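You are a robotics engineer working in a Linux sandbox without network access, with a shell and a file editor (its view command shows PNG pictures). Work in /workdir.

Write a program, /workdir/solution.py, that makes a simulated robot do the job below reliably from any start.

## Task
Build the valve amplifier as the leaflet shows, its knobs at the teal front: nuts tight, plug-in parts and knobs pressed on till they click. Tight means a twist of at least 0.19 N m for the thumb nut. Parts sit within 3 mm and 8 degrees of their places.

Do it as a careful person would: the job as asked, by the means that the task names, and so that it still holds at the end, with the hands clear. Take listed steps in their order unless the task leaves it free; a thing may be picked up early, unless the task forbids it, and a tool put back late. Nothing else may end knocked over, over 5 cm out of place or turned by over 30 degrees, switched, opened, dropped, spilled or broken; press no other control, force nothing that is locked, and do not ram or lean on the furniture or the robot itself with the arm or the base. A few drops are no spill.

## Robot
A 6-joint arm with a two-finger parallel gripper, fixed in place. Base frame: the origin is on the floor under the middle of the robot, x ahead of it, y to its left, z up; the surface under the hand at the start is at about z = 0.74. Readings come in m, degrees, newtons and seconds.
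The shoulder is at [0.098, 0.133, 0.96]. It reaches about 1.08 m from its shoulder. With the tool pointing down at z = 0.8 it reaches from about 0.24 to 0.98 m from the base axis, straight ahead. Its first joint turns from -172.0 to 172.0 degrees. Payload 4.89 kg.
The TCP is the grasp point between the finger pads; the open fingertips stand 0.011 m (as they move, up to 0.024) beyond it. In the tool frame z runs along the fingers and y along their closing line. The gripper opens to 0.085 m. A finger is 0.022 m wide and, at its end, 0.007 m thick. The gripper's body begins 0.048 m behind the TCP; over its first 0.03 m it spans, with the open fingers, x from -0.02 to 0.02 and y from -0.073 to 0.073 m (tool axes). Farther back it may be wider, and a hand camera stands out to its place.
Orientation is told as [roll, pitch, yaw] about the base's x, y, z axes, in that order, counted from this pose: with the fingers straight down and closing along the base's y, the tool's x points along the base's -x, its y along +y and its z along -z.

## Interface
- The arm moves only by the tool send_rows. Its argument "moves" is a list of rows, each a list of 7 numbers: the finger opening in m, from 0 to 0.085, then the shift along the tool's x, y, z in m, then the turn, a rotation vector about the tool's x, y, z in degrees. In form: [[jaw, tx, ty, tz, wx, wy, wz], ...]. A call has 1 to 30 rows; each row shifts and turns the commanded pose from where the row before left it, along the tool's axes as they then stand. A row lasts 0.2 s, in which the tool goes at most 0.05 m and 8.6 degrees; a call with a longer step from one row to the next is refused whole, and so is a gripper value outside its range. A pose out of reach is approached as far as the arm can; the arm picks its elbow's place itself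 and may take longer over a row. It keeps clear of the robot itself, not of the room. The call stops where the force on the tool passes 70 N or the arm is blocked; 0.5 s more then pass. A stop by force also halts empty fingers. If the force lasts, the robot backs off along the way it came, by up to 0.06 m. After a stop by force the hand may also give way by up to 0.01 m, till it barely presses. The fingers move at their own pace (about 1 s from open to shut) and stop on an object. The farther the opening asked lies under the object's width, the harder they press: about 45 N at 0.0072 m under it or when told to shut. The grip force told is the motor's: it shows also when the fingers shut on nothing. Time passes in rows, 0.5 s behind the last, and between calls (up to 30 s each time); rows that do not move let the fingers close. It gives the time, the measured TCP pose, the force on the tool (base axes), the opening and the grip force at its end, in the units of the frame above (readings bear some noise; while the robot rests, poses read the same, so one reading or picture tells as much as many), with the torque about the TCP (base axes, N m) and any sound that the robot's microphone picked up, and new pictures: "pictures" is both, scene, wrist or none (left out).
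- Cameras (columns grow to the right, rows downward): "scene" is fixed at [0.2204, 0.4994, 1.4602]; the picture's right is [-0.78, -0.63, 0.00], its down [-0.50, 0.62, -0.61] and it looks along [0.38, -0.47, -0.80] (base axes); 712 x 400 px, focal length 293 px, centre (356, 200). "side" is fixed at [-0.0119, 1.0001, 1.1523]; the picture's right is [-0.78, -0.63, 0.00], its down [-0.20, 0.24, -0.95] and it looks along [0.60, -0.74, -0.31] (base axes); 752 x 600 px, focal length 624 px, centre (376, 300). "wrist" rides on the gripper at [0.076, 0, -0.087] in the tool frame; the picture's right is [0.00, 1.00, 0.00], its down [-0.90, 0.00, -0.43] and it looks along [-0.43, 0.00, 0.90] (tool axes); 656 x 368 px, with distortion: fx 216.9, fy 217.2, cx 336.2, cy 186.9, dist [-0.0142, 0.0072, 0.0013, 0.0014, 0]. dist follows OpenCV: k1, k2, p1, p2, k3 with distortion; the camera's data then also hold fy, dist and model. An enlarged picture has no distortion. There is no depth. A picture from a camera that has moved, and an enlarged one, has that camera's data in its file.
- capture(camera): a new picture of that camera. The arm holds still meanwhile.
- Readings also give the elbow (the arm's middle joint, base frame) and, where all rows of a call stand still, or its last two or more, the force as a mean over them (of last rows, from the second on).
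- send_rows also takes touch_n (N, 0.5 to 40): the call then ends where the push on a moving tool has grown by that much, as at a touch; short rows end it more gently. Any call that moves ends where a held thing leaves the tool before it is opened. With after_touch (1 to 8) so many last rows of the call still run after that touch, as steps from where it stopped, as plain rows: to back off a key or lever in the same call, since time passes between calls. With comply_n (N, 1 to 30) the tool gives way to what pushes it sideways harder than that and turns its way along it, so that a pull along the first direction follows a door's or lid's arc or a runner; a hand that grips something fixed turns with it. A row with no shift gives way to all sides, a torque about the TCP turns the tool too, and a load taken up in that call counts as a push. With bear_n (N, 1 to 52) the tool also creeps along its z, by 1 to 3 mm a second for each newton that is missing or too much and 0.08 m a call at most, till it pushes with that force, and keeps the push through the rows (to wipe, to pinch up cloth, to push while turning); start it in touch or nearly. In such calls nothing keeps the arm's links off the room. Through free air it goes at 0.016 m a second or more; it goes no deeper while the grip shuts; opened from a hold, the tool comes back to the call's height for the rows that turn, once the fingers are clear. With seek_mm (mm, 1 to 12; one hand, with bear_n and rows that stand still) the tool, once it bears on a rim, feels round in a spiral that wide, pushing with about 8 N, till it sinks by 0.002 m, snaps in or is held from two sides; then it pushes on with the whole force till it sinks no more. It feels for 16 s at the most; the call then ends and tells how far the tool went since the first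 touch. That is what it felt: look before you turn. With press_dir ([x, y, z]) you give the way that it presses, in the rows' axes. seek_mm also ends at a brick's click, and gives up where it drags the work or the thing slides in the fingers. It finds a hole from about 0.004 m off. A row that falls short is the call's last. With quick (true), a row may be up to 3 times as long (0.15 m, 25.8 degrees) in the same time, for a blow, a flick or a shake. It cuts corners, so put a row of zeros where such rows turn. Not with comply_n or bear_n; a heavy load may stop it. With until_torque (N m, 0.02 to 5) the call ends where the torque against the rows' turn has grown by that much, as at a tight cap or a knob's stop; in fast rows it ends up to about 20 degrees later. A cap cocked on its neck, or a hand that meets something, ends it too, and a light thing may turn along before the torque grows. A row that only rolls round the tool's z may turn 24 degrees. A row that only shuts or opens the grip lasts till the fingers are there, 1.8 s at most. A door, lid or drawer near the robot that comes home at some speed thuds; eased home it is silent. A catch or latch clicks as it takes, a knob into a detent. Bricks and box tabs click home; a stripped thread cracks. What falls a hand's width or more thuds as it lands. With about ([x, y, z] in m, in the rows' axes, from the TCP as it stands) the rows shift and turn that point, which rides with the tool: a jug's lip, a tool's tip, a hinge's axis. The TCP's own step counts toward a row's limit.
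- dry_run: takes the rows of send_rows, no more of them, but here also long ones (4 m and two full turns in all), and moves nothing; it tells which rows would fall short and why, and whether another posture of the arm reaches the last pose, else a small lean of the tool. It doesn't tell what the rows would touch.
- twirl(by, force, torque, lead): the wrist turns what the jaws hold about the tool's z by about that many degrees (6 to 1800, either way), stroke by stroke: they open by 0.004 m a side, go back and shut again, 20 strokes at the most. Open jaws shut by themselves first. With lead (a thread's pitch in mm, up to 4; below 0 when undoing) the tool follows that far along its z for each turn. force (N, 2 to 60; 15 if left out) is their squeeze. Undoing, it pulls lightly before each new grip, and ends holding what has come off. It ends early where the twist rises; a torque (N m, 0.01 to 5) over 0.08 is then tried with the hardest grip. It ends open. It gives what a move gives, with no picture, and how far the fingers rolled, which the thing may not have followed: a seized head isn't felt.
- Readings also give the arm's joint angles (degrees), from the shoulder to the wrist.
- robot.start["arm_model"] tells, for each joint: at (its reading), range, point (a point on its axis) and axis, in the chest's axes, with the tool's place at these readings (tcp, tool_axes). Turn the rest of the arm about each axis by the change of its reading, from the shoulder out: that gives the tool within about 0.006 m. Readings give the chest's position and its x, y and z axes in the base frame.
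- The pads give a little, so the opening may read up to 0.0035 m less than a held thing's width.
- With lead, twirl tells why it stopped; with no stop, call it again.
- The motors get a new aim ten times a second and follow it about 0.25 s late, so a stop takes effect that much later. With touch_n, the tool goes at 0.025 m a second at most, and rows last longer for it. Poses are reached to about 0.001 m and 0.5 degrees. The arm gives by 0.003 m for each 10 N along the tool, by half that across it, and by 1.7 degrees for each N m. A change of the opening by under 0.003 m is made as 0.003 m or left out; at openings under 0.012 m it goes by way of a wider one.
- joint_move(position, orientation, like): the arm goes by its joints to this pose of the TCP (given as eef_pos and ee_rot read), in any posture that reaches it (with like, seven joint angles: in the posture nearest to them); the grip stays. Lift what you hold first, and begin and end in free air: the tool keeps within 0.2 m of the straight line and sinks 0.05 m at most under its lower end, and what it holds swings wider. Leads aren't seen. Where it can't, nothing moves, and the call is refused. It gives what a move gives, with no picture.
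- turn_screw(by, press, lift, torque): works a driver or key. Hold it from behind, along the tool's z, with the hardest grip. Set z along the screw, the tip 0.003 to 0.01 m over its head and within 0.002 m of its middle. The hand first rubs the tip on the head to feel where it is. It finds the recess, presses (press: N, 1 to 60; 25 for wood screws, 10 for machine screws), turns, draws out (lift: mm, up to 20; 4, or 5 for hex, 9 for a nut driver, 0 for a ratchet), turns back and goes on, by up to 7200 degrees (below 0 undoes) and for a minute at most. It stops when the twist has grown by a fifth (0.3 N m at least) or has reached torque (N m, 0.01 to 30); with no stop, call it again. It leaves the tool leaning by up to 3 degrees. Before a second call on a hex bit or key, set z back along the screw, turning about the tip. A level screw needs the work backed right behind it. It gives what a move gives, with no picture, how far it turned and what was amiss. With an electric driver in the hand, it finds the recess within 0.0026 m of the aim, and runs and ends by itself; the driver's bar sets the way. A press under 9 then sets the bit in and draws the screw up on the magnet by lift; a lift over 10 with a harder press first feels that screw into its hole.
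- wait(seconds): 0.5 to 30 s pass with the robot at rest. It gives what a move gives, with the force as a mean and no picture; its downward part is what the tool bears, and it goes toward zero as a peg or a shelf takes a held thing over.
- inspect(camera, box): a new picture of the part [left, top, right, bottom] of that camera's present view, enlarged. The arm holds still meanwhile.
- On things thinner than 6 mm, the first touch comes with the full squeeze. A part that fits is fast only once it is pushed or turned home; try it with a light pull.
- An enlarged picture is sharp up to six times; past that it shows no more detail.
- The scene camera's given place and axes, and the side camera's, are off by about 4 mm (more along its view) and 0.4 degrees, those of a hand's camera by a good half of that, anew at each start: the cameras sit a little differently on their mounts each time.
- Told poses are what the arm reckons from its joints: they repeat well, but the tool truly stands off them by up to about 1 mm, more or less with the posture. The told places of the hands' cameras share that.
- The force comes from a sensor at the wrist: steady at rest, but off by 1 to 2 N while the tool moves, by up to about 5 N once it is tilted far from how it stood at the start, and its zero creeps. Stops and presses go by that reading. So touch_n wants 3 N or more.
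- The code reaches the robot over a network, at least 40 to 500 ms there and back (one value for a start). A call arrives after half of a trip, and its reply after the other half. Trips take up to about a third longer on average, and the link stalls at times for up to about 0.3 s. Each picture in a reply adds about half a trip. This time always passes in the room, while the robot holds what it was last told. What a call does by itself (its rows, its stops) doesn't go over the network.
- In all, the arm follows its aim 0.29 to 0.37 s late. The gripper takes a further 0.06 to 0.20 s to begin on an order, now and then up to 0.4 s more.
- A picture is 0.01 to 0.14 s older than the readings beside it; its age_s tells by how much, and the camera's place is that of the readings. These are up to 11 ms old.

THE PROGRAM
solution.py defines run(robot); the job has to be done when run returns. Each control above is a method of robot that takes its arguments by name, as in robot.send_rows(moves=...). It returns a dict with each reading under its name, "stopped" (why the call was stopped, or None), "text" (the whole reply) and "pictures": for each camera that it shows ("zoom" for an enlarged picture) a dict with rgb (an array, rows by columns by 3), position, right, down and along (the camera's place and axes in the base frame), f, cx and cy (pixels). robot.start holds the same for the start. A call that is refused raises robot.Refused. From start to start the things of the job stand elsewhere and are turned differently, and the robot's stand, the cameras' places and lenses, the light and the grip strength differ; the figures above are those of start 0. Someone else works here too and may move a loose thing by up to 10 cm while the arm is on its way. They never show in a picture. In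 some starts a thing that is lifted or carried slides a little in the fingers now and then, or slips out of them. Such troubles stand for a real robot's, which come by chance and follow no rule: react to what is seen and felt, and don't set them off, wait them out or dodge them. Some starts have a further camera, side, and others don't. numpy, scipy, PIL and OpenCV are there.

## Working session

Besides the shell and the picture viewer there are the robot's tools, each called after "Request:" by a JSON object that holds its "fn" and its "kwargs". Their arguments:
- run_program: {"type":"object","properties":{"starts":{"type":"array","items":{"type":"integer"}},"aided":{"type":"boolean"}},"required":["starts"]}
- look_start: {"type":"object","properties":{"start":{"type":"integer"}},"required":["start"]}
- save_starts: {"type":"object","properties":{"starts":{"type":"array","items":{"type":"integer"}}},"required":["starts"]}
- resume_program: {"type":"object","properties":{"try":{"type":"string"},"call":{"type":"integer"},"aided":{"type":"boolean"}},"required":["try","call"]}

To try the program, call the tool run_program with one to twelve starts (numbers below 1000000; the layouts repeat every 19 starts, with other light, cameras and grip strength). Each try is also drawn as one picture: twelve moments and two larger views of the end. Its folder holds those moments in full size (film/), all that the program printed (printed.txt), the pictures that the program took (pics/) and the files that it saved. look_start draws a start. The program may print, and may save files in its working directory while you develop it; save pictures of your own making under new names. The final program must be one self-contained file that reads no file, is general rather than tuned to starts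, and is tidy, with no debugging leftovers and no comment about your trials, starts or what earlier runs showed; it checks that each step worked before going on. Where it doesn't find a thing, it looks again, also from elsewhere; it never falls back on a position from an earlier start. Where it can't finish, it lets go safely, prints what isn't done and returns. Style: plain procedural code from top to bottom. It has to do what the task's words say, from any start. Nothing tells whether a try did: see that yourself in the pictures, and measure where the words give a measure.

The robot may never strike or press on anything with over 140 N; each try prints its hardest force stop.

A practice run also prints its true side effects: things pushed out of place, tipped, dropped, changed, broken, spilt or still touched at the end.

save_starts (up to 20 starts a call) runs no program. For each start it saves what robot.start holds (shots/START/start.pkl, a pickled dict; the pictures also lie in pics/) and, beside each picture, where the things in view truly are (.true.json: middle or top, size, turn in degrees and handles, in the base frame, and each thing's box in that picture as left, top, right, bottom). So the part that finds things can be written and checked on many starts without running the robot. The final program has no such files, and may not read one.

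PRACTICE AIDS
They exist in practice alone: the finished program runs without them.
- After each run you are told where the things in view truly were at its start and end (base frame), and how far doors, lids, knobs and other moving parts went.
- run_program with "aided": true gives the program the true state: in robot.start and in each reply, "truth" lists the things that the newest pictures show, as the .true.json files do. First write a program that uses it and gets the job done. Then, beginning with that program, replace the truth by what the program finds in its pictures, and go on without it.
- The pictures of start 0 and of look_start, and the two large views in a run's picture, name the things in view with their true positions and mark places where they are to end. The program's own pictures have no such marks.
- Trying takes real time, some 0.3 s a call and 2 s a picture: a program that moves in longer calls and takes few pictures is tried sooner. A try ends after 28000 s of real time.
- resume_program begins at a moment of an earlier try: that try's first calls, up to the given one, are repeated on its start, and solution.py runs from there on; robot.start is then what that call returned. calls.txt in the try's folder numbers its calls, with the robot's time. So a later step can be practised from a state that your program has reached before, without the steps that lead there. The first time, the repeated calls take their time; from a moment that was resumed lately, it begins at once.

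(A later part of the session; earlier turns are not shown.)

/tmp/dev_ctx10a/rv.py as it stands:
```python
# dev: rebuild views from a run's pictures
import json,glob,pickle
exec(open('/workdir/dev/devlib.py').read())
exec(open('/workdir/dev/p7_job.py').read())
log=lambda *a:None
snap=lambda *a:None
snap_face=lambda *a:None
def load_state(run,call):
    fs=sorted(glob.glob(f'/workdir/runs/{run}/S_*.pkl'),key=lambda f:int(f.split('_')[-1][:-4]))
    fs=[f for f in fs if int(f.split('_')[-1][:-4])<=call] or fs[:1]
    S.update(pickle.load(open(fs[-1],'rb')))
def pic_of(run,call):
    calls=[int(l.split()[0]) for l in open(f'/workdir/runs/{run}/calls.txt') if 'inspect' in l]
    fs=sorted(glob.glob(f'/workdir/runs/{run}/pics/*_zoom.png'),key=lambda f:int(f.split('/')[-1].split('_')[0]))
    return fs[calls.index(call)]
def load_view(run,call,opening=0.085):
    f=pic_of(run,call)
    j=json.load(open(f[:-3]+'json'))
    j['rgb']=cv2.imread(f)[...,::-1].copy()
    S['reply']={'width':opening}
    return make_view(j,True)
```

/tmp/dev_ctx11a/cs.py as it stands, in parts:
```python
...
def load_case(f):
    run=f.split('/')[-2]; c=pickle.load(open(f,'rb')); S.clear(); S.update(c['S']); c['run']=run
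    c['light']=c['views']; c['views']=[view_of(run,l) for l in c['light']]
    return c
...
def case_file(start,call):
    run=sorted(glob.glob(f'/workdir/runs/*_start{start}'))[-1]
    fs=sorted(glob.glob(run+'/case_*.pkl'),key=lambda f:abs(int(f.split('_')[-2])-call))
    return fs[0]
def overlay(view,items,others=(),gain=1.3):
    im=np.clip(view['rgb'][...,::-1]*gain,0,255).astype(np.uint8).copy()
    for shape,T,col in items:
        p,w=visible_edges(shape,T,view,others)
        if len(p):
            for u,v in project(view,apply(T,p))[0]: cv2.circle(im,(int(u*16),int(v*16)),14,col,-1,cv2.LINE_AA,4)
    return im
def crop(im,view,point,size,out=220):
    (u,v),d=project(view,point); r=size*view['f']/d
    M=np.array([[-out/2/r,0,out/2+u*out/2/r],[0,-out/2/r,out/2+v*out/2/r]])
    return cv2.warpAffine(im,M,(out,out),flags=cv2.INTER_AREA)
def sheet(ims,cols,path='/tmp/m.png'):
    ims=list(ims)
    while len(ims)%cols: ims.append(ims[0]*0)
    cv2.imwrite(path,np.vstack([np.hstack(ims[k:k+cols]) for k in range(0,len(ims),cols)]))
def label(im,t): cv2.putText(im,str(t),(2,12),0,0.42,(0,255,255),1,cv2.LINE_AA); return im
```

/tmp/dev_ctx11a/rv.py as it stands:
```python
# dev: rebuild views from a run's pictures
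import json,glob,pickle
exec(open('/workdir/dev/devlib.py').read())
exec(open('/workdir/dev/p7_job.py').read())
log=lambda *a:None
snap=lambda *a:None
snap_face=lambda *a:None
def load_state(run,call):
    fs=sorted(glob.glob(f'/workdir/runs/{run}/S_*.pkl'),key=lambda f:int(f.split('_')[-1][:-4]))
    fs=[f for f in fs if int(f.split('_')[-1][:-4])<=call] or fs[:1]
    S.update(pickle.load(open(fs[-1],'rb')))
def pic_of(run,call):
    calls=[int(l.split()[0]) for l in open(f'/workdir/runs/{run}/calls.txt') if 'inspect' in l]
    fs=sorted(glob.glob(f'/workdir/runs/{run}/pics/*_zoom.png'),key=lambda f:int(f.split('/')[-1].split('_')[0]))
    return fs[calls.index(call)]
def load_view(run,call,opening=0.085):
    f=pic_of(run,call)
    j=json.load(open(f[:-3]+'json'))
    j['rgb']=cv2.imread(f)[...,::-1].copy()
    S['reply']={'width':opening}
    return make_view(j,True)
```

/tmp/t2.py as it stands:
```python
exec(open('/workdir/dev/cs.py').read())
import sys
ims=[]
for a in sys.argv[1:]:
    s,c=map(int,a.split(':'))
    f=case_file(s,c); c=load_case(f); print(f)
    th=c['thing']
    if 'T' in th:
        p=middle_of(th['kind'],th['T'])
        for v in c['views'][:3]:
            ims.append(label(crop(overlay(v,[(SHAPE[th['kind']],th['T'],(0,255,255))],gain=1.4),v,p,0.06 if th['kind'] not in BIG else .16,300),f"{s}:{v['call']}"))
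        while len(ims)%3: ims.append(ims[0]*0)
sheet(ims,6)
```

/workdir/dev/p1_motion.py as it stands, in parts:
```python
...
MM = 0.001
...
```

```bash
cd /workdir; python3 /tmp/t2.py 142:491 142:514; cp /tmp/m.png /tmp/m1.png; grep -n "nut" runs/037_start156/log.txt | sed -n '1,45p' | cut -c1-200
```

```text
/workdir/runs/037_start142/case_491_confirm.pkl
/workdir/runs/037_start142/case_514_confirm.pkl
8:    49 c27 found nut 1.40 <618.5 394.2 740.0|-0.0 -0.0 0.0>
17:    49 c27 found nut 1.31 <613.6 242.8 740.0|0.0 0.0 -0.0>
19:    49 c27 found nut 1.29 <487.2 309.9 740.0|0.0 -0.0 0.0>
20:    49 c27 found nut 1.25 <533.1 249.9 740.0|-0.0 -0.0 -0.0>
302:  1546 c748 plan nut True <0.0 0.0 27.6|23.5 178.5 0.0> <398.3 494.3 802.9|0.0 0.0 70.9>
303:  1551 c750 confirm nut 0.95 1 [0.78 -0.91 0.0000] [-0.0000 0.0000 1.00]
304:  1557 c753 shut nut 24.40 24.40 35.70 [-0.50 -0.20 0.70]
306:  1559 c755 INJECTED nut <-37.7 -20.5 103.7|-0.0 -0.0 49.1>
308:  1566 c757 trouble the nut slipped out of the fingers
309:  1598 c774 spots nut [[0.37 [469.56 480.78 803.86]] [0.31 [645.56 152.78 749.86]] [0.18 [509.56 530.78 749.86]]]
310:  1598 c774 found nut 0.37 <470.0 482.3 816.2|37.2 175.0 -0.4>
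312:  1612 c780 confirm nut 0.92 0.00 [0.09 -1.89 -16.52] [0.05 0.99 0.15]
313:  1612 c780 plan nut False <-18.6 -0.1 9.5|-121.0 29.4 -104.1> <583.3 318.1 753.9|-61.1 64.1 71.0>
314:  1647 c783 confirm nut 0.83 0.00 [0.41 -0.35 0.0000] [0.05 0.99 0.15]
315:  1651 c785 trouble the fingers met something on the way to the nut
316:  1682 c802 spots nut [[0.31 [645.56 154.78 749.86]] [0.28 [469.56 480.78 803.86]] [0.18 [623.56 546.78 749.86]]]
317:  1682 c802 found nut 0.31 <648.2 155.0 751.8|-78.0 8.8 149.2>
318:  1682 c802 plan nut True <0.0 0.0 27.6|166.3 68.9 0.0> <398.3 494.3 802.9|-0.0 0.0 -169.1>
319:  1690 c804 confirm nut 0.93 1 [0.13 -1.00 0.0000] [0.0000 0.0000 1.00]
320:  1696 c807 shut nut 24.80 24.40 35.60 [0.00 0.30 0.40]
323:  1710 c814 grip nut 0.97 0.99 [-0.03 -0.03 0.0112] [0.0156 -0.23 0.0002]
325:  1728 c820 DONE nut
326:  1740 c826 plan nut True <0.0 0.0 27.6|46.6 -173.9 -0.0> <503.8 372.3 802.9|0.0 0.0 10.9>
327:  1744 c828 confirm nut 0.89 1 [0.65 -0.03 0.0000] [-0.0000 -0.0000 1.00]
328:  1750 c831 shut nut 24.80 24.40 36.10 [-0.50 0.40 0.70]
330:  1752 c833 INJECTED nut <80.6 -48.2 88.7|0.0 -0.0 49.1>
332:  1759 c835 trouble the nut slipped out of the fingers
333:  1793 c852 spots nut [[0.39 [501.56 372.78 821.86]] [0.22 [561.56 410.78 749.86]] [0.19 [537.56 338.78 755.86]]]
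334:  1793 c852 found nut 0.39 <504.6 369.4 813.8|-35.4 26.6 101.6>
336:  1806 c858 confirm nut 0.92 1 [0.84 -1.69 -3.09] [0.0047 -0.0002 1.00]
337:  1806 c858 plan nut True <0.0 0.0 27.6|23.5 178.5 0.0> <503.8 372.3 802.9|0.0 0.0 55.9>
338:  1815 c860 confirm nut 0.92 1 [-0.0189 0.11 0.0000] [0.0047 -0.0002 1.00]
339:  1821 c863 shut nut 24.80 24.40 36.30 [0.50 0.90 1.00]
342:  1830 c868 DONE nut
343:  1842 c874 plan nut True <0.0 0.0 27.6|46.6 -173.9 -0.0> <470.4 557.6 802.9|0.0 0.0 25.9>
344:  1846 c876 confirm nut 0.90 1 [1.26 -0.38 0.0000] [-0.0000 -0.0000 1.00]
345:  1852 c879 shut nut 24.40 24.40 36.10 [0.30 -0.80 0.70]
348:  1862 c885 grip nut 0.95 0.95 [0.06 0.0162 -0.09] [-0.0178 0.04 -0.0003]
349:  1863 c886 INJECTED nut <-80.6 48.1 66.3|0.0 -0.0 49.3>
351:  1867 c888 trouble the nut slipped out of the fingers
352:  1901 c905 spots nut [[0.40 [471.56 560.78 815.86]] [0.18 [623.56 546.78 749.86]] [0.17 [595.56 578.78 749.86]]]
353:  1901 c905 found nut 0.40 <470.1 556.7 808.9|-3.5 3.8 85.0>
354:  1916 c911 confirm nut 0.91 1 [0.33 0.19 0.37] [-0.0000 -0.0031 1.00]
355:  1916 c911 plan nut True <0.0 0.0 27.6|0.0 180.0 0.0> <470.6 558.1 802.9|0.0 0.0 55.7>
356:  1919 c913 confirm nut 0.85 1 [0.13 -0.04 0.0000] [-0.0003 -0.0030 1.00]
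```

View /tmp/m1.png

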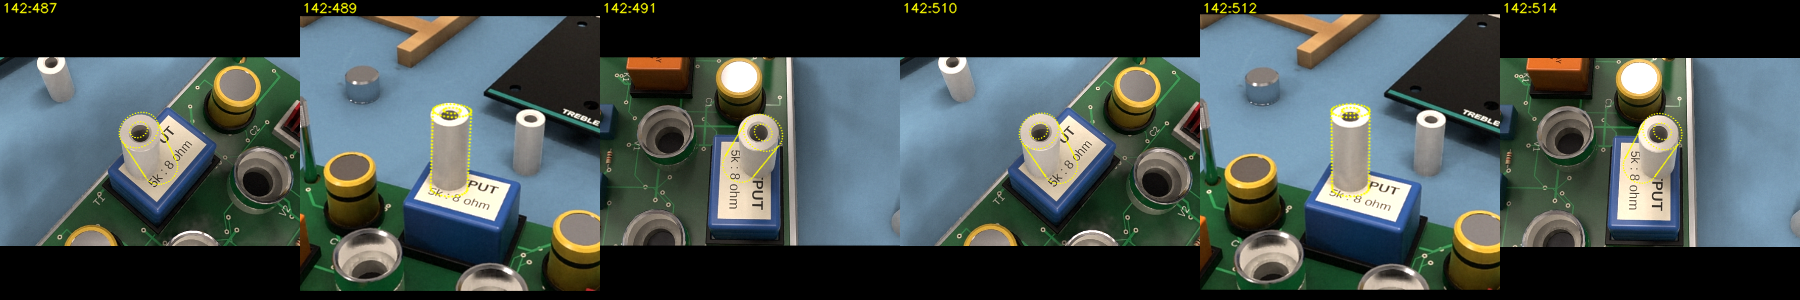

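```bash
cd /workdir; python3 - <<'E'
exec(open('/workdir/dev/cs.py').read())
ims=[]
c=load_case(case_file(156,780)); p=np.array([470,481,803])*MM
for v in c['views']: ims.append(label(crop(overlay(v,[],gain=1.5),v,p,0.04,300),v['call']))
c=load_case(case_file(156,802))
for v in c['views'][:3]: ims.append(label(crop(overlay(v,[],gain=1.5),v,p,0.04,300),v['call']))
c=load_case(case_file(156,950))
for v in c['views'][:6]: ims.append(label(crop(overlay(v,[],gain=1.5),v,p,0.04,300),v['call']))
sheet(ims,6)
E
sed -n '310,316p;357,362p' runs/037_start156/log.txt | cut -c1-200
```

```text
  1598 c774 found nut 0.37 <470.0 482.3 816.2|37.2 175.0 -0.4>
  1612 c780 askew 0.58 0.92 <469.8 473.7 791.9|-61.1 64.1 71.0>
  1612 c780 confirm nut 0.92 0.00 [0.09 -1.89 -16.52] [0.05 0.99 0.15]
  1612 c780 plan nut False <-18.6 -0.1 9.5|-121.0 29.4 -104.1> <583.3 318.1 753.9|-61.1 64.1 71.0>
  1647 c783 confirm nut 0.83 0.00 [0.41 -0.35 0.0000] [0.05 0.99 0.15]
  1651 c785 trouble the fingers met something on the way to the nut
  1682 c802 spots nut [[0.31 [645.56 154.78 749.86]] [0.28 [469.56 480.78 803.86]] [0.18 [623.56 546.78 749.86]]]
  1925 c916 shut nut 24.80 24.40 35.60 [-1.40 0.30 0.90]
  1925 c917 held [0.03 -0.21 0.50] [-0.38 -0.15 0.0130]
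  1926 c918 lower 6.37 [-0.50 0.00 1.60] True
  1936 c921 DONE nut
  1962 c933 confirm nut 0.13 0.00 [-3.36 1.54 -0.11] [0.81 -0.17 -0.57]
  1962 c933 trouble the nut is not where it was
```

View /tmp/m.png

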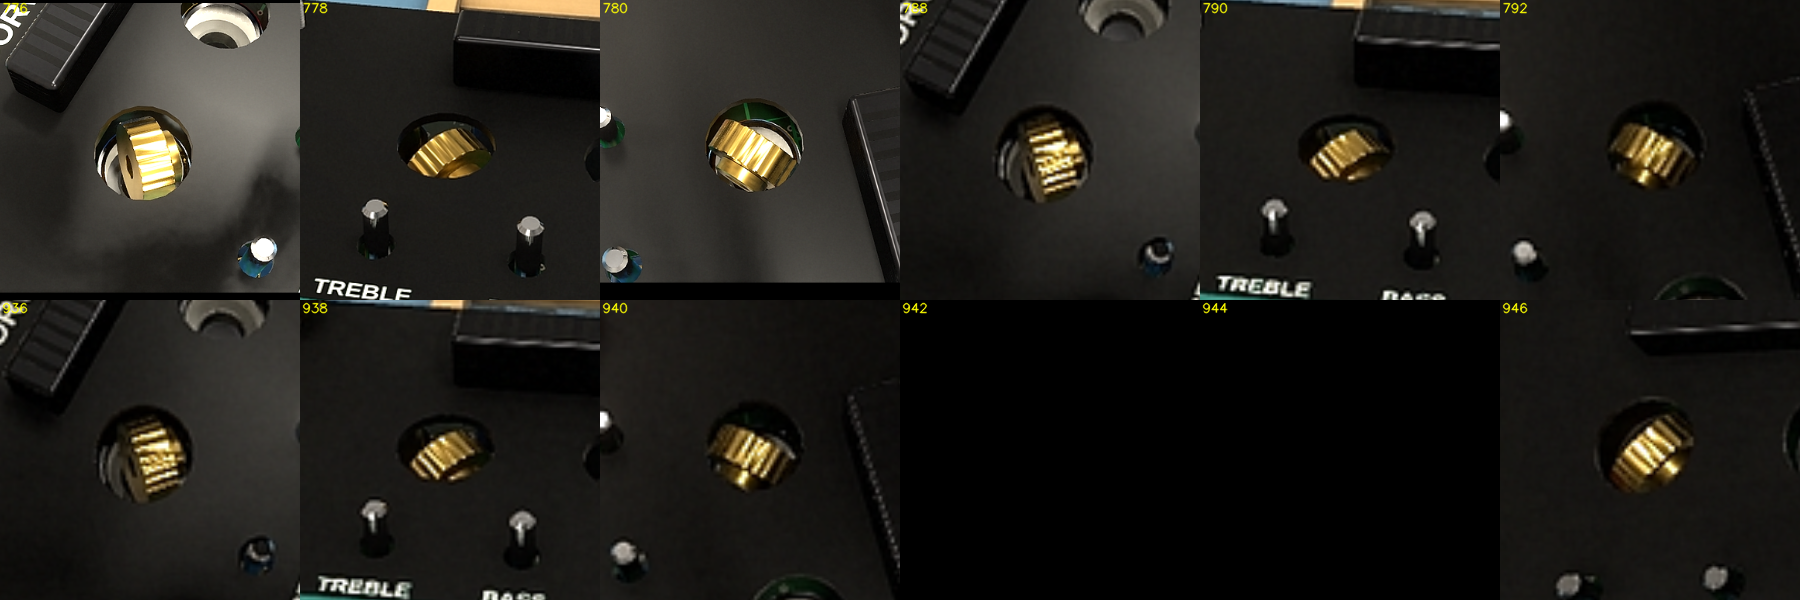

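```bash
cd /workdir; awk '/INJECTED valve/{n++} n>=1' runs/037_start139/log.txt | cut -c1-200 | head -48; echo; grep -n -B8 -A3 "fell short" runs/037_start139/log.txt runs/037_start152/log.txt | cut -d/ -f3- | cut -c9-260; echo; grep -n -B6 -A6 "70 N\|force on the tool" runs/037_start154/log.txt | cut -c1-260
```

```text
  1693 c829 INJECTED valve <25.8 -1.6 116.1|-0.0 0.0 -94.2>
  1693 c830    ! send_rows {'stopped': 'the held thing left the tool'}
  1698 c831 trouble the valve slipped out of the fingers
  1730 c848 spots valve [[0.75 [509.33 503.74 826.21]] [0.57 [1079.33 827.74 748.21]] [0.39 [537.33 495.74 748.21]]]
  1730 c848 found valve 0.75 <503.5 546.2 812.5|55.5 62.0 -69.8>
  1730 c848   truth [-1.87 1.26 4.12] {'centre': [0.509, 0.512, 0.816], 'size': [0.022, 0.022, 0.068], 'yaw': -65.0, 'tilt': 44, 'foot_top_z': [0.782, 0.85]}
  1744 c854 askew 0.35 0.47 <507.3 529.1 799.8|32.2 34.6 -81.4>
  1744 c854 confirm valve 0.47 1 [1.90 -7.46 4.37] [0.05 -0.68 0.73]
  1744 c854 plan valve False <-8.6 0.0 61.9|173.9 -0.0 46.6> <557.4 317.8 740.2|-0.0 -0.0 -160.0>
  1777 c856 confirm valve 0.68 1 [-0.80 -0.0033 0.0000] [0.09 -0.68 0.73]
  1783 c859 shut valve 21.20 22.00 32.00 [-0.60 0.40 1.40]
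  1783 c860 held [3.69 0.28 -3.74] [0.33 1.15 0.35]
  1792 c863 lower 11.07 [-1.60 0.40 1.80] True
  1792 c863 trouble the place on the table is taken
  1802 c866 lower 11.06 [0.40 -0.70 2.90] True
  1802 c866 trouble the place on the table is taken
  1810 c869 lower 11.26 [0.50 -0.70 1.90] True
  1810 c869 trouble the place on the table is taken
  1816 c872 lower 11.06 [-0.30 -0.30 2.90] True
  1816 c872 trouble the place on the table is taken
  1823 c875 lower 11.27 [0.10 0.40 2.80] True
  1823 c875 trouble the place on the table is taken
  1837 c879 lower 11.64 [-0.30 0.40 1.50] True
  1837 c879 trouble the place on the table is taken
  1844 c882 lower 11.99 [-1.00 0.70 1.60] True
  1844 c882 trouble the place on the table is taken
  1850 c885 lower 11.59 [-1.40 0.10 1.70] True
  1850 c885 trouble the place on the table is taken
  1863 c889 lower 11.40 [0.90 0.00 2.50] True
  1863 c889 trouble the place on the table is taken
  1865 c891    ! send_rows {'stopped': 'stopped in row 9: the held thing left the tool; the commanded pose is now the measured one'}
  1870 c892 trouble the valve slipped out of the fingers
  1904 c909 spots valve [[0.85 [683.33 435.74 748.21]] [0.20 [569.33 387.74 844.21]] [0.11 [645.33 383.74 844.21]]]
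  1904 c909 found valve 0.85 <651.4 446.7 759.9|18.4 96.8 -16.0>
  1904 c909   truth [-10.26 4.29 4.02] {'centre': [0.693, 0.43, 0.751], 'size': [0.022, 0.022, 0.068], 'yaw': -116.0, 'tilt': 90, 'foot_top_z': [0.739, 0.763]}
  1919 c915 askew 0.43 0.65 <661.1 445.9 751.2|20.0 88.4 -20.0>
  1919 c915 confirm valve 0.65 1 [9.10 -3.06 -3.90] [0.90 -0.43 -0.0000]
  1919 c915 plan valve False <-10.4 -2.6 34.0|-75.7 58.1 -58.1> <495.3 669.7 751.2|-127.3 0.0 127.3>
  1928 c917 confirm valve 0.66 1 [0.10 0.0128 -0.0000] [0.90 -0.44 -0.0000]
  1935 c920 shut valve 68.40 68.00 31.60 [0.30 -0.10 0.90]
  1935 c921 held [-0.02 0.40 0.24] [-0.89 -0.0056 0.38]
  1946 c924 lower 0.09 [0.60 -0.10 2.60] True
  1961 c932 askew 0.67 0.67 <495.6 666.5 751.2|127.1 0.3 -127.1>
  1961 c932 confirm valve 0.67 1 [-0.31 -4.32 0.0000] [-1.00 -0.0046 -0.0000]
  1961 c932 plan valve False <-17.4 0.0 43.9|159.7 0.0 83.1> <397.3 605.8 740.2|0.0 0.0 -80.0>
  1972 c934 confirm valve 0.72 1 [0.70 -0.25 -0.0000] [-1.00 -0.0007 0.0000]
  1978 c937 shut valve 22.00 22.00 32.10 [0.30 -0.40 2.20]
  1978 c938 held [0.08 0.34 0.66] [0.05 0.22 0.15]

146-   686 c336 DONE regulator
147-   701 c344 confirm relay 0.95 1 [-0.60 -0.84 -0.0000] [0.98 0.19 0.0000]
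148-   705 c346 relay face 0.98
149-   705 c346 ink 0.0000 -0.0000 0.00
150-   709 c348 relay face 0.63
151-   709 c348 ink 0.0000 -0.0000 0.00
152-   709 c348 plan relay False <-17.9 0.0 2.8|80.3 0.0 161.1> <355.8 537.0 750.2|90.7 52.4 -90.7>
153-   709 c349    ! send_rows {'out of reach, approached as far as the arm can': 'row 3 (row 3: joint 3 at its end (1 is at the shoulder); short by 0.002 m and 4.0 degrees)'}
154:   712 c349 trouble the arm fell short of its aim
155-   713 c350 plan relay False <-17.9 0.0 2.8|80.3 0.0 161.1> <355.8 537.0 750.2|90.7 52.4 -90.7>
156-   713 c351    ! send_rows {'out of reach, approached as far as the arm can': 'row 2 (row 2: joint 3 at its end (1 is at the shoulder); short by 0.003 m and 5.0 degrees)'}
157:   715 c351 trouble the arm fell short of its aim
158-   716 c352 plan relay False <-17.9 0.0 2.8|0.0 53.0 0.0> <358.8 409.0 750.2|46.7 80.9 -46.7>
159-   720 c354 confirm relay 0.95 1 [0.28 0.34 -0.0000] [0.98 0.18 0.0000]
160-   726 c357 shut relay 26.80 27.00 31.80 [0.70 0.00 1.80]

313-  1548 c775 lower 12.00 [-0.20 1.50 1.20] True
314-  1550 c776 press 10 {} <0.3 0.4 3.9|0.1 -0.1 -0.1> [-1.50 0.60 8.10] False None
315-  1550 c777    ! send_rows {'heard': 'snap'}
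316-  1551 c777 press 36 {} <1.4 1.0 0.6|0.4 -0.5 -0.2> [-4.90 0.70 31.30] True None
317-  1555 c780 DONE valve
318-  1567 c786 plan valve True <0.0 0.0 64.2|142.8 109.6 0.0> <572.8 400.1 765.0|-0.0 -0.0 149.4>
319-  1571 c788 confirm valve 0.42 1 [0.91 4.96 -0.0000] [-0.0000 -0.0000 1.00]
320-  1571 c788 trouble the valve is not where it was
321:  1600 c804 trouble the arm fell short of its aim
322-  1639 c831 assembly [1.06 0.69 0.55]
323-  1639 c831 found holder 1.11 <735.0 163.0 740.0|-0.0 -0.0 110.8>
324-  1639 c831 found knob 1.27 <535.1 508.2 740.0|-0.0 -0.0 -0.0>

355-  1908 c868 DONE valve
356-  1921 c874 plan valve True <0.0 0.0 64.2|155.9 90.0 0.0> <611.4 223.7 764.8|0.0 0.0 148.9>
357-  1925 c876 confirm valve 0.75 1 [-1.50 2.73 -0.0000] [-0.0000 0.0000 1.00]
358-  1932 c879 shut valve 22.10 22.00 37.00 [-0.40 -0.70 0.30]
359-  1932 c880 held [-0.20 0.35 -0.10] [0.43 -0.96 -0.0012]
360-  1934 c881 INJECTED valve <25.9 -0.5 128.2|0.0 -0.0 31.1>
361:  1934 c882    ! send_rows {'stops so far': '1, the hardest at 70 N', 'stopped': 'the held thing left the tool'}
362:  1937 c883    ! send_rows {'stops so far': '1, the hardest at 70 N'}
363-  1938 c883 trouble the valve slipped out of the fingers
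364:  1938 c884    ! send_rows {'stops so far': '1, the hardest at 70 N'}
365:  1939 c885    ! send_rows {'stops so far': '1, the hardest at 70 N'}
366:  1943 c887    ! send_rows {'stops so far': '1, the hardest at 70 N'}
367:  1948 c889    ! send_rows {'stops so far': '1, the hardest at 70 N'}
368:  1952 c891    ! send_rows {'stops so far': '1, the hardest at 70 N'}
369:  1956 c893    ! send_rows {'stops so far': '1, the hardest at 70 N'}
370:  1959 c895    ! send_rows {'stops so far': '1, the hardest at 70 N'}
371:  1963 c897    ! send_rows {'stops so far': '1, the hardest at 70 N'}
372:  1966 c899    ! send_rows {'stops so far': '1, the hardest at 70 N'}
373-  1970 c900 spots valve [[0.67 [634.03 208.72 843.84]] [0.58 [1074.03 654.72 747.84]] [0.32 [1078.03 516.72 765.84]]]
374-  1970 c900 found valve 0.67 <629.4 203.4 870.3|-98.5 144.5 5.3>
375-  1970 c900   truth [-2.35 -0.33 0.49] {'centre': [0.633, 0.207, 0.836], 'size': [0.022, 0.022, 0.068], 'yaw': -34.0, 'tilt': 0, 'foot_top_z': [0.802, 0.87]}
376:  1970 c901    ! send_rows {'stops so far': '1, the hardest at 70 N'}
377:  1976 c903    ! send_rows {'stops so far': '1, the hardest at 70 N'}
378:  1980 c905    ! send_rows {'stops so far': '1, the hardest at 70 N'}
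379-  1985 c906 confirm valve 0.75 1 [1.59 0.66 -0.46] [-0.0008 -0.0036 1.00]
380-  1985 c906 plan valve True <0.0 0.0 64.2|23.5 -178.5 -0.0> <611.4 223.7 764.8|-0.0 0.0 13.9>
381:  1985 c907    ! send_rows {'stops so far': '1, the hardest at 70 N'}
382-  1992 c908 confirm valve 0.79 1 [0.47 -0.17 0.0000] [-0.0008 -0.0036 1.00]
383:  1992 c909    ! send_rows {'stops so far': '1, the hardest at 70 N'}
384:  1995 c910    ! send_rows {'stops so far': '1, the hardest at 70 N'}
385:  1997 c911    ! send_rows {'stops so far': '1, the hardest at 70 N'}
386-  1999 c911 shut valve 22.10 22.00 36.90 [-0.30 -0.70 0.70]
387-  1999 c912 held [0.21 0.31 -0.10] [0.49 -0.80 -0.0124]
388:  1999 c913    ! send_rows {'stops so far': '1, the hardest at 70 N'}
389:  2001 c914    ! send_rows {'stops so far': '1, the hardest at 70 N'}
390-  2006 c915 deck 0.80 <0.3 0.1 -0.0|-0.0 0.0 -0.1>
391:  2006 c916    ! send_rows {'stops so far': '1, the hardest at 70 N'}
392-  2008 c917 grip valve 0.62 0.60 [-0.06 0.06 -0.07] [-0.10 0.12 -0.0010]
393:  2008 c918    ! send_rows {'stops so far': '1, the hardest at 70 N'}
394:  2009 c919    ! send_rows {'stops so far': '1, the hardest at 70 N'}
395-  2015 c919 lower 4.69 [0.30 -0.50 1.00] True
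396:  2015 c920    ! send_rows {'stops so far': '1, the hardest at 70 N'}
397-  2016 c920 press 10 {} <-0.0 0.2 4.5|0.0 -0.1 -0.1> [-1.50 -0.80 9.60] False None
398:  2016 c921    ! send_rows {'heard': 'snap', 'stops so far': '1, the hardest at 70 N'}
399-  2018 c921 press 36 {} <1.3 0.1 -1.3|0.1 -0.5 -0.1> [-4.60 0.90 30.00] True None
400:  2018 c922    ! send_rows {'stops so far': '1, the hardest at 70 N'}
401:  2020 c923    ! send_rows {'stops so far': '1, the hardest at 70 N'}
402:  2022 c924    ! send_rows {'stops so far': '1, the hardest at 70 N'}
403-  2023 c924 DONE valve
404:  2023 c925    ! send_rows {'stops so far': '1, the hardest at 70 N'}
405:  2028 c927    ! send_rows {'stops so far': '1, the hardest at 70 N'}
406:  2032 c929    ! send_rows {'stops so far': '1, the hardest at 70 N'}
407-  2036 c930 plan knob True <0.0 0.0 28.3|46.6 -173.9 -0.0> <539.8 222.7 802.8|-0.0 0.0 -1.2>
408:  2036 c931    ! send_rows {'stops so far': '1, the hardest at 70 N'}
409-  2040 c932 confirm knob 0.86 1 [-0.29 1.94 0.0000] [0.0000 0.0000 1.00]
410:  2040 c933    ! send_rows {'stops so far': '1, the hardest at 70 N'}
411:  2042 c934    ! send_rows {'stops so far': '1, the hardest at 70 N'}
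412:  2044 c935    ! send_rows {'stops so far': '1, the hardest at 70 N'}
413-  2046 c935 shut knob 20.80 21.00 37.00 [0.00 0.10 0.40]
414-  2046 c936 held [-0.41 0.47 0.81] [-0.38 -0.06 0.0008]
415:  2046 c937    ! send_rows {'stops so far': '1, the hardest at 70 N'}
416-  2048 c937 INJECTED knob <-32.3 152.7 143.6|0.0 -0.0 31.2>
417:  2048 c938    ! send_rows {'stops so far': '1, the hardest at 70 N', 'stopped': 'the held thing left the tool'}
418:  2050 c939    ! send_rows {'stops so far': '1, the hardest at 70 N'}
419-  2051 c939 trouble the knob slipped out of the fingers
420:  2051 c940    ! send_rows {'stops so far': '1, the hardest at 70 N'}
421:  2052 c941    ! send_rows {'stops so far': '1, the hardest at 70 N'}
422:  2056 c943    ! send_rows {'stops so far': '1, the hardest at 70 N'}
423:  2061 c945    ! send_rows {'stops so far': '1, the hardest at 70 N'}
424:  2065 c947    ! send_rows {'stops so far': '1, the hardest at 70 N'}
425:  2068 c949    ! send_rows {'stops so far': '1, the hardest at 70 N'}
426:  2071 c951    ! send_rows {'stops so far': '1, the hardest at 70 N'}
427:  2075 c953    ! send_rows {'stops so far': '1, the hardest at 70 N'}
428:  2080 c955    ! send_rows {'stops so far': '1, the hardest at 70 N'}
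429-  2083 c956 spots knob [[0.78 [642.03 384.72 753.84]] [0.19 [870.03 424.72 753.84]] [0.15 [560.03 316.72 831.84]]]
430-  2083 c956 found knob 0.78 <641.2 381.4 747.9|-33.7 43.1 70.6>
431-  2083 c956   truth [0.79 2.63 5.10] {'centre': [0.642, 0.385, 0.748], 'size': [0.021, 0.021, 0.016], 'yaw': -89.0, 'tilt': 0, 'foot_top_z': [0.74, 0.756]}
432-  2083 c956 plan knob True <0.0 0.0 28.3|90.0 -155.9 -0.0> <539.8 222.7 802.8|-0.0 0.0 -31.2>
433:  2083 c957    ! send_rows {'stops so far': '1, the hardest at 70 N'}
434-  2089 c958 confirm knob 0.85 1 [-1.28 1.77 -0.0000] [0.0000 0.0000 1.00]
435:  2089 c959    ! send_rows {'stops so far': '1, the hardest at 70 N'}
436:  2091 c960    ! send_rows {'stops so far': '1, the hardest at 70 N'}
437:  2094 c961    ! send_rows {'stops so far': '1, the hardest at 70 N'}
438-  2095 c961 shut knob 20.30 21.00 36.50 [-0.40 -0.20 1.00]
439-  2095 c962 held [-0.19 0.45 0.63] [-0.47 -0.22 -0.0005]
440:  2095 c963    ! send_rows {'stops so far': '1, the hardest at 70 N'}
441:  2097 c964    ! send_rows {'stops so far': '1, the hardest at 70 N'}
442-  2100 c965 deck 0.93 <-0.2 -0.0 -0.0|-0.0 0.0 -0.0>
443:  2100 c966    ! send_rows {'stops so far': '1, the hardest at 70 N'}
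444-  2102 c967 grip knob 0.86 0.85 [0.05 0.0160 -0.07] [-0.04 0.10 -0.0003]
445:  2102 c968    ! send_rows {'stops so far': '1, the hardest at 70 N'}
446:  2104 c969    ! send_rows {'stops so far': '1, the hardest at 70 N'}
447-  2107 c969 lower 10.16 [-0.20 -0.40 0.30] True
448:  2107 c970    ! send_rows {'stops so far': '1, the hardest at 70 N'}
449-  2109 c970 press 10 {} <0.0 0.3 2.0|-0.0 0.0 -0.2> [-1.80 -0.40 11.30] False None
450:  2109 c971    ! send_rows {'heard': 'snap', 'stops so far': '1, the hardest at 70 N'}
451-  2111 c971 press 36 {} <0.5 0.5 -5.3|0.2 -0.2 -0.3> [-7.10 -2.40 34.50] True None
452:  2111 c972    ! send_rows {'stops so far': '1, the hardest at 70 N'}
453:  2112 c973    ! send_rows {'stops so far': '1, the hardest at 70 N'}
454:  2113 c974    ! send_rows {'stops so far': '1, the hardest at 70 N'}
455-  2115 c974 DONE knob
456:  2115 c975    ! send_rows {'stops so far': '1, the hardest at 70 N'}
457:  2119 c977    ! send_rows {'stops so far': '1, the hardest at 70 N'}
458:  2123 c979    ! send_rows {'stops so far': '1, the hardest at 70 N'}
459-  2128 c980 plan knob True <0.0 0.0 28.3|68.9 -166.3 -0.0> <570.4 204.1 802.8|-0.0 0.0 -76.2>
460:  2128 c981    ! send_rows {'stops so far': '1, the hardest at 70 N'}
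461-  2131 c982 confirm knob 0.89 1 [-1.21 1.26 0.0000] [0.0000 0.0000 1.00]
462:  2131 c983    ! send_rows {'stops so far': '1, the hardest at 70 N'}
463:  2133 c984    ! send_rows {'stops so far': '1, the hardest at 70 N'}
464:  2136 c985    ! send_rows {'stops so far': '1, the hardest at 70 N'}
465-  2137 c985 shut knob 20.30 21.00 36.50 [0.00 -0.30 0.60]
466-  2137 c986 held [0.16 0.42 0.42] [0.08 0.26 -0.0022]
467:  2137 c987    ! send_rows {'stops so far': '1, the hardest at 70 N'}
468-  2140 c987 INJECTED knob <0.1 -38.7 120.6|0.0 -0.0 31.2>
469:  2140 c988    ! send_rows {'stops so far': '1, the hardest at 70 N', 'stopped': 'the held thing left the tool'}
470:  2144 c989    ! send_rows {'stops so far': '1, the hardest at 70 N'}
471-  2145 c989 trouble the knob slipped out of the fingers
472:  2145 c990    ! send_rows {'stops so far': '1, the hardest at 70 N'}
473:  2146 c991    ! send_rows {'stops so far': '1, the hardest at 70 N'}
474:  2148 c993    ! send_rows {'stops so far': '1, the hardest at 70 N'}
475:  2153 c995    ! send_rows {'stops so far': '1, the hardest at 70 N'}
476:  2157 c997    ! send_rows {'stops so far': '1, the hardest at 70 N'}
477:  2161 c999    ! send_rows {'stops so far': '1, the hardest at 70 N'}
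478:  2164 c1001    ! send_rows {'stops so far': '1, the hardest at 70 N'}
479:  2167 c1003    ! send_rows {'stops so far': '1, the hardest at 70 N'}
480:  2171 c1005    ! send_rows {'stops so far': '1, the hardest at 70 N'}
481-  2174 c1006 spots knob [[0.65 [538.03 280.72 819.84]] [0.24 [584.03 312.72 771.84]] [0.14 [870.03 426.72 753.84]]]
482-  2174 c1006 found knob 0.65 <545.6 283.7 809.5|66.4 13.8 -143.5>
483-  2174 c1006   truth [-0.19 58.15 2.80] {'centre': [0.54, 0.223, 0.812], 'size': [0.021, 0.021, 0.016], 'yaw': -46.0, 'tilt': 0, 'foot_top_z': [0.804, 0.82]}
484:  2174 c1007    ! send_rows {'stops so far': '1, the hardest at 70 N'}
485:  2180 c1009    ! send_rows {'stops so far': '1, the hardest at 70 N'}
486:  2184 c1011    ! send_rows {'stops so far': '1, the hardest at 70 N'}
487-  2189 c1012 askew 0.33 0.87 <538.8 280.8 819.4|-68.4 165.7 0.5>
488-  2189 c1012 confirm knob 0.87 1 [-0.94 -0.29 -3.66] [0.0097 0.0096 -1.00]
489-  2189 c1012 plan knob False <-16.6 0.0 -10.6|0.0 45.0 0.0> <445.9 459.6 750.3|-46.7 80.9 46.7>
490:  2189 c1013    ! send_rows {'stops so far': '1, the hardest at 70 N'}
491-  2198 c1014 confirm knob 0.96 1 [-0.30 -0.22 0.0000] [0.0111 0.0080 -1.00]
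492:  2198 c1015    ! send_rows {'stops so far': '1, the hardest at 70 N'}
493:  2201 c1016    ! send_rows {'stops so far': '1, the hardest at 70 N'}
494:  2203 c1017    ! send_rows {'stops so far': '1, the hardest at 70 N'}
495-  2205 c1017 shut knob 19.20 21.00 37.10 [-2.40 1.40 0.20]
496-  2205 c1018 held [0.49 0.33 0.41] [0.83 4.60 0.73]
497:  2205 c1019    ! send_rows {'stops so far': '1, the hardest at 70 N'}
498:  2207 c1020    ! send_rows {'stops so far': '1, the hardest at 70 N'}
499:  2212 c1021    ! send_rows {'stops so far': '1, the hardest at 70 N'}
500-  2215 c1021 lower 0.23 [1.20 -1.50 1.60] True
501:  2215 c1022    ! send_rows {'stops so far': '1, the hardest at 70 N'}
502:  2216 c1023    ! send_rows {'stops so far': '1, the hardest at 70 N'}
503:  2218 c1024    ! send_rows {'stops so far': '1, the hardest at 70 N'}
504:  2222 c1026    ! send_rows {'stops so far': '1, the hardest at 70 N'}
505:  2226 c1028    ! send_rows {'stops so far': '1, the hardest at 70 N'}
506-  2231 c1029 askew 0.60 0.59 <445.9 459.3 749.9|-43.2 76.6 47.4>
507-  2231 c1029 confirm knob 0.60 1 [-0.33 -0.05 0.0000] [0.53 0.85 0.0000]
508-  2231 c1029 plan knob False <-16.6 0.0 27.1|0.0 135.0 0.0> <386.0 482.7 739.8|0.0 0.0 60.0>
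509:  2231 c1030    ! send_rows {'stops so far': '1, the hardest at 70 N'}
510-  2240 c1031 confirm knob 0.40 1 [-2.12 -0.50 -0.0000] [0.53 0.85 0.0000]
511-  2240 c1031 trouble the knob is not where it was
512:  2240 c1032    ! send_rows {'stops so far': '1, the hardest at 70 N'}
513:  2242 c1033    ! send_rows {'stops so far': '1, the hardest at 70 N'}
514:  2247 c1035    ! send_rows {'stops so far': '1, the hardest at 70 N'}
515:  2252 c1037    ! send_rows {'stops so far': '1, the hardest at 70 N'}
516:  2256 c1039    ! send_rows {'stops so far': '1, the hardest at 70 N'}
517:  2259 c1041    ! send_rows {'stops so far': '1, the hardest at 70 N'}
518:  2262 c1043    ! send_rows {'stops so far': '1, the hardest at 70 N'}
519:  2266 c1045    ! send_rows {'stops so far': '1, the hardest at 70 N'}
520:  2270 c1047    ! send_rows {'stops so far': '1, the hardest at 70 N'}
521-  2274 c1048 spots knob [[0.48 [452.03 466.72 753.84]] [0.14 [484.03 396.72 819.84]] [0.11 [684.03 250.72 747.84]]]
522-  2274 c1048 found knob 0.48 <446.0 460.6 750.0|-38.4 67.7 50.2>
523-  2274 c1048   truth [-191.97 82.47 4.20] {'centre': [0.642, 0.385, 0.748], 'size': [0.021, 0.021, 0.016], 'yaw': -89.0, 'tilt': 0, 'foot_top_z': [0.74, 0.756]}
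524:  2274 c1049    ! send_rows {'stops so far': '1, the hardest at 70 N'}
525:  2280 c1051    ! send_rows {'stops so far': '1, the hardest at 70 N'}
526:  2284 c1053    ! send_rows {'stops so far': '1, the hardest at 70 N'}
527-  2288 c1054 askew 0.56 0.65 <445.9 459.2 750.3|-45.6 81.4 45.6>
528-  2288 c1054 confirm knob 0.65 1 [0.19 -1.19 -1.86] [0.52 0.85 0.0000]
529-  2288 c1054 plan knob False <-14.6 0.0 28.4|0.0 145.0 0.0> <466.0 338.7 739.8|0.0 0.0 0.0>
530:  2288 c1055    ! send_rows {'stops so far': '1, the hardest at 70 N'}
531-  2296 c1056 confirm knob 0.51 1 [-0.13 -0.28 -0.0000] [0.51 0.86 0.0000]
532:  2296 c1057    ! send_rows {'stops so far': '1, the hardest at 70 N'}
533:  2298 c1058    ! send_rows {'stops so far': '1, the hardest at 70 N'}
534:  2301 c1059    ! send_rows {'stops so far': '1, the hardest at 70 N'}
535-  2302 c1059 shut knob 20.80 21.00 37.20 [-1.70 2.70 -0.10]
536-  2302 c1060 held [-0.97 0.35 0.32] [0.81 -3.64 -0.61]
537:  2302 c1061    ! send_rows {'stops so far': '1, the hardest at 70 N'}
538:  2305 c1062    ! send_rows {'stops so far': '1, the hardest at 70 N'}
539:  2310 c1063    ! send_rows {'stops so far': '1, the hardest at 70 N'}
540-  2313 c1063 lower -0.31 [1.00 0.10 0.70] True
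541:  2313 c1064    ! send_rows {'stops so far': '1, the hardest at 70 N'}
542:  2314 c1065    ! send_rows {'stops so far': '1, the hardest at 70 N'}
543:  2316 c1066    ! send_rows {'stops so far': '1, the hardest at 70 N'}
544:  2319 c1068    ! send_rows {'stops so far': '1, the hardest at 70 N'}
545:  2323 c1070    ! send_rows {'stops so far': '1, the hardest at 70 N'}
546-  2326 c1071 askew 0.66 0.66 <466.4 338.7 739.8|0.0 0.0 -109.7>
547-  2326 c1071 confirm knob 0.66 1 [0.49 0.12 0.0000] [-0.0000 -0.0000 1.00]
548-  2326 c1071 plan knob True <0.0 0.0 28.3|46.6 173.9 0.0> <570.4 204.1 802.8|-0.0 0.0 -1.2>
549:  2326 c1072    ! send_rows {'stops so far': '1, the hardest at 70 N'}
550-  2334 c1073 confirm knob 0.77 1 [0.14 -0.12 0.0000] [0.0000 -0.0000 1.00]
551:  2334 c1074    ! send_rows {'stops so far': '1, the hardest at 70 N'}
552:  2337 c1075    ! send_rows {'stops so far': '1, the hardest at 70 N'}
553:  2339 c1076    ! send_rows {'stops so far': '1, the hardest at 70 N'}
554-  2341 c1076 shut knob 20.80 21.00 37.00 [0.30 -0.30 0.30]
555-  2341 c1077 held [-0.19 0.45 0.14] [-0.22 -0.06 -0.0011]
556:  2341 c1078    ! send_rows {'stops so far': '1, the hardest at 70 N'}
557:  2343 c1079    ! send_rows {'stops so far': '1, the hardest at 70 N'}
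558-  2346 c1080 deck 0.90 <0.3 -0.3 -0.0|0.0 -0.0 -0.2>
559:  2346 c1081    ! send_rows {'stops so far': '1, the hardest at 70 N'}
560-  2348 c1082 grip knob 0.85 0.81 [0.80 0.02 -0.84] [-0.03 1.14 -0.0041]
561:  2348 c1083    ! send_rows {'stops so far': '1, the hardest at 70 N'}
562:  2349 c1084    ! send_rows {'stops so far': '1, the hardest at 70 N'}
563-  2353 c1084 lower 1.70 [0.00 -0.20 0.60] True
564:  2353 c1085    ! send_rows {'stops so far': '1, the hardest at 70 N'}
565-  2355 c1085 press 10 {} <0.3 -0.3 1.5|-0.2 -0.2 -0.1> [-2.00 -0.60 9.90] False None
566:  2355 c1086    ! send_rows {'heard': 'snap', 'stops so far': '1, the hardest at 70 N'}
567-  2356 c1086 press 36 {} <1.0 -0.5 -6.0|-0.3 -0.4 -0.1> [-5.20 -4.00 33.60] True None
568:  2356 c1087    ! send_rows {'stops so far': '1, the hardest at 70 N'}
569:  2358 c1088    ! send_rows {'stops so far': '1, the hardest at 70 N'}
570:  2360 c1089    ! send_rows {'stops so far': '1, the hardest at 70 N'}
571-  2361 c1089 DONE knob
572:  2361 c1090    ! send_rows {'stops so far': '1, the hardest at 70 N'}
573:  2364 c1092    ! send_rows {'stops so far': '1, the hardest at 70 N'}
574:  2368 c1094    ! send_rows {'stops so far': '1, the hardest at 70 N'}
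575:  2372 c1096    ! send_rows {'stops so far': '1, the hardest at 70 N'}
576:  2377 c1098    ! send_rows {'stops so far': '1, the hardest at 70 N'}
577:  2382 c1100    ! send_rows {'stops so far': '1, the hardest at 70 N'}
578-  2386 c1101 askew 0.29 0.73 <641.9 385.1 739.7|-0.5 0.2 142.1>
579-  2386 c1101 confirm knob 0.73 1 [-0.95 -2.53 -5.11] [-0.0057 0.0044 1.00]
580-  2386 c1101 plan knob True <0.0 0.0 28.3|142.8 109.6 0.0> <601.0 185.0 802.8|-0.0 0.0 43.5>
581:  2386 c1102    ! send_rows {'stops so far': '1, the hardest at 70 N'}
582-  2392 c1103 confirm knob 0.86 1 [-0.08 0.03 0.0000] [-0.0056 0.0045 1.00]
583:  2392 c1104    ! send_rows {'stops so far': '1, the hardest at 70 N'}
584:  2395 c1105    ! send_rows {'stops so far': '1, the hardest at 70 N'}
585:  2397 c1106    ! send_rows {'stops so far': '1, the hardest at 70 N'}
586-  2399 c1106 shut knob 20.80 21.00 36.80 [0.20 -0.10 0.40]
587-  2399 c1107 held [-0.63 0.48 0.43] [-0.66 -0.05 -0.0004]
588:  2399 c1108    ! send_rows {'stops so far': '1, the hardest at 70 N'}
589-  2401 c1108 INJECTED knob <15.9 40.9 145.0|0.0 -0.0 31.5>
590:  2401 c1109    ! send_rows {'heard': 'thud', 'stops so far': '1, the hardest at 70 N', 'stopped': 'the held thing left the tool'}
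591:  2404 c1110    ! send_rows {'stops so far': '1, the hardest at 70 N'}
592-  2405 c1110 trouble the knob slipped out of the fingers
593:  2405 c1111    ! send_rows {'stops so far': '1, the hardest at 70 N'}
594:  2406 c1112    ! send_rows {'stops so far': '1, the hardest at 70 N'}
595:  2409 c1114    ! send_rows {'stops so far': '1, the hardest at 70 N'}
596:  2413 c1116    ! send_rows {'stops so far': '1, the hardest at 70 N'}
597:  2418 c1118    ! send_rows {'stops so far': '1, the hardest at 70 N'}
598:  2421 c1120    ! send_rows {'stops so far': '1, the hardest at 70 N'}
599:  2424 c1122    ! send_rows {'stops so far': '1, the hardest at 70 N'}
600:  2427 c1124    ! send_rows {'stops so far': '1, the hardest at 70 N'}
601:  2430 c1126    ! send_rows {'stops so far': '1, the hardest at 70 N'}
602-  2434 c1127 spots knob [[0.49 [636.03 302.72 747.84]] [0.15 [870.03 424.72 753.84]] [0.12 [696.03 242.72 747.84]]]
603-  2434 c1127 found knob 0.49 <631.6 302.7 759.0|4.6 158.1 -0.9>
604-  2434 c1127   truth [0.68 0.53 3.32] {'centre': [0.634, 0.302, 0.748], 'size': [0.021, 0.021, 0.016], 'yaw': -111.0, 'tilt': 0, 'foot_top_z': [0.74, 0.756]}
605:  2434 c1128    ! send_rows {'stops so far': '1, the hardest at 70 N'}
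606:  2439 c1130    ! send_rows {'stops so far': '1, the hardest at 70 N'}
607:  2443 c1132    ! send_rows {'stops so far': '1, the hardest at 70 N'}
608-  2447 c1133 askew 0.46 0.78 <633.6 302.2 739.8|0.0 0.0 -106.3>
609-  2447 c1133 confirm knob 0.78 1 [-1.11 -0.31 -3.23] [-0.0000 -0.0000 1.00]
610-  2447 c1133 plan knob False <-4.3 1.2 28.5|175.0 -23.0 23.0> <642.0 18.7 739.8|-0.0 -0.0 -160.0>
611:  2447 c1134    ! send_rows {'stops so far': '1, the hardest at 70 N'}
612-  2456 c1135 confirm knob 0.94 1 [0.20 0.15 0.0000] [-0.0000 -0.0000 1.00]
613:  2456 c1136    ! send_rows {'stops so far': '1, the hardest at 70 N'}
614:  2458 c1137    ! send_rows {'stops so far': '1, the hardest at 70 N'}
615:  2461 c1138    ! send_rows {'stops so far': '1, the hardest at 70 N'}
616-  2462 c1138 shut knob 20.30 21.00 37.20 [-0.60 0.60 0.40]
617-  2462 c1139 held [1.24 0.42 -1.23] [0.18 1.09 0.05]
618:  2462 c1140    ! send_rows {'stops so far': '1, the hardest at 70 N'}
619:  2465 c1141    ! send_rows {'stops so far': '1, the hardest at 70 N'}
620:  2468 c1142    ! send_rows {'stops so far': '1, the hardest at 70 N'}
621-  2471 c1142 lower 0.09 [-0.60 0.00 0.10] True
622:  2471 c1143    ! send_rows {'stops so far': '1, the hardest at 70 N'}
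623:  2472 c1144    ! send_rows {'stops so far': '1, the hardest at 70 N'}
624:  2474 c1145    ! send_rows {'stops so far': '1, the hardest at 70 N'}
625:  2478 c1147    ! send_rows {'stops so far': '1, the hardest at 70 N'}
626:  2482 c1149    ! send_rows {'stops so far': '1, the hardest at 70 N'}
627-  2486 c1150 askew 0.68 0.56 <642.1 18.8 739.8|0.0 0.0 -126.4>
628-  2486 c1150 confirm knob 0.68 1 [0.52 0.33 -0.0000] [0.0000 -0.0000 1.00]
629-  2486 c1150 plan knob True <0.0 0.0 28.3|173.9 46.6 0.0> <601.0 185.0 802.8|-0.0 0.0 88.5>
630:  2486 c1151    ! send_rows {'stops so far': '1, the hardest at 70 N'}
631-  2492 c1152 confirm knob 0.79 1 [-0.49 0.0187 0.0000] [0.0000 -0.0000 1.00]
632:  2492 c1153    ! send_rows {'stops so far': '1, the hardest at 70 N'}
633:  2494 c1154    ! send_rows {'stops so far': '1, the hardest at 70 N'}
634:  2496 c1155    ! send_rows {'stops so far': '1, the hardest at 70 N'}
635-  2498 c1155 shut knob 20.80 21.00 36.90 [0.00 0.30 1.00]
636-  2498 c1156 held [0.08 0.40 0.08] [0.77 0.30 -0.0071]
637:  2498 c1157    ! send_rows {'stops so far': '1, the hardest at 70 N'}
638:  2500 c1158    ! send_rows {'stops so far': '1, the hardest at 70 N'}
639-  2505 c1159 deck 0.90 <0.0 0.3 -0.0|0.0 0.0 -0.0>
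640:  2505 c1160    ! send_rows {'stops so far': '1, the hardest at 70 N'}
641-  2507 c1161 grip knob 0.79 0.83 [-0.18 0.0176 0.14] [0.0146 -0.34 0.0006]
642:  2507 c1162    ! send_rows {'stops so far': '1, the hardest at 70 N'}
643:  2508 c1163    ! send_rows {'stops so far': '1, the hardest at 70 N'}
644-  2512 c1163 lower 2.20 [0.00 -0.30 0.10] True
645:  2512 c1164    ! send_rows {'stops so far': '1, the hardest at 70 N'}
646-  2514 c1164 press 10 {} <0.5 -0.3 1.9|-0.2 0.2 -0.0> [-2.90 -0.70 9.70] False None
647:  2514 c1165    ! send_rows {'heard': 'snap', 'stops so far': '1, the hardest at 70 N'}
648-  2516 c1165 press 36 {} <-0.5 -0.2 -5.9|-0.3 0.3 -0.0> [-7.70 -3.60 31.10] True None
649:  2516 c1166    ! send_rows {'stops so far': '1, the hardest at 70 N'}
650:  2517 c1167    ! send_rows {'stops so far': '1, the hardest at 70 N'}
651:  2520 c1168    ! send_rows {'stops so far': '1, the hardest at 70 N'}
652-  2521 c1168 DONE knob
653:  2521 c1169    ! send_rows {'stops so far': '1, the hardest at 70 N'}
654-  2523 c1169 cpu 289.92
```

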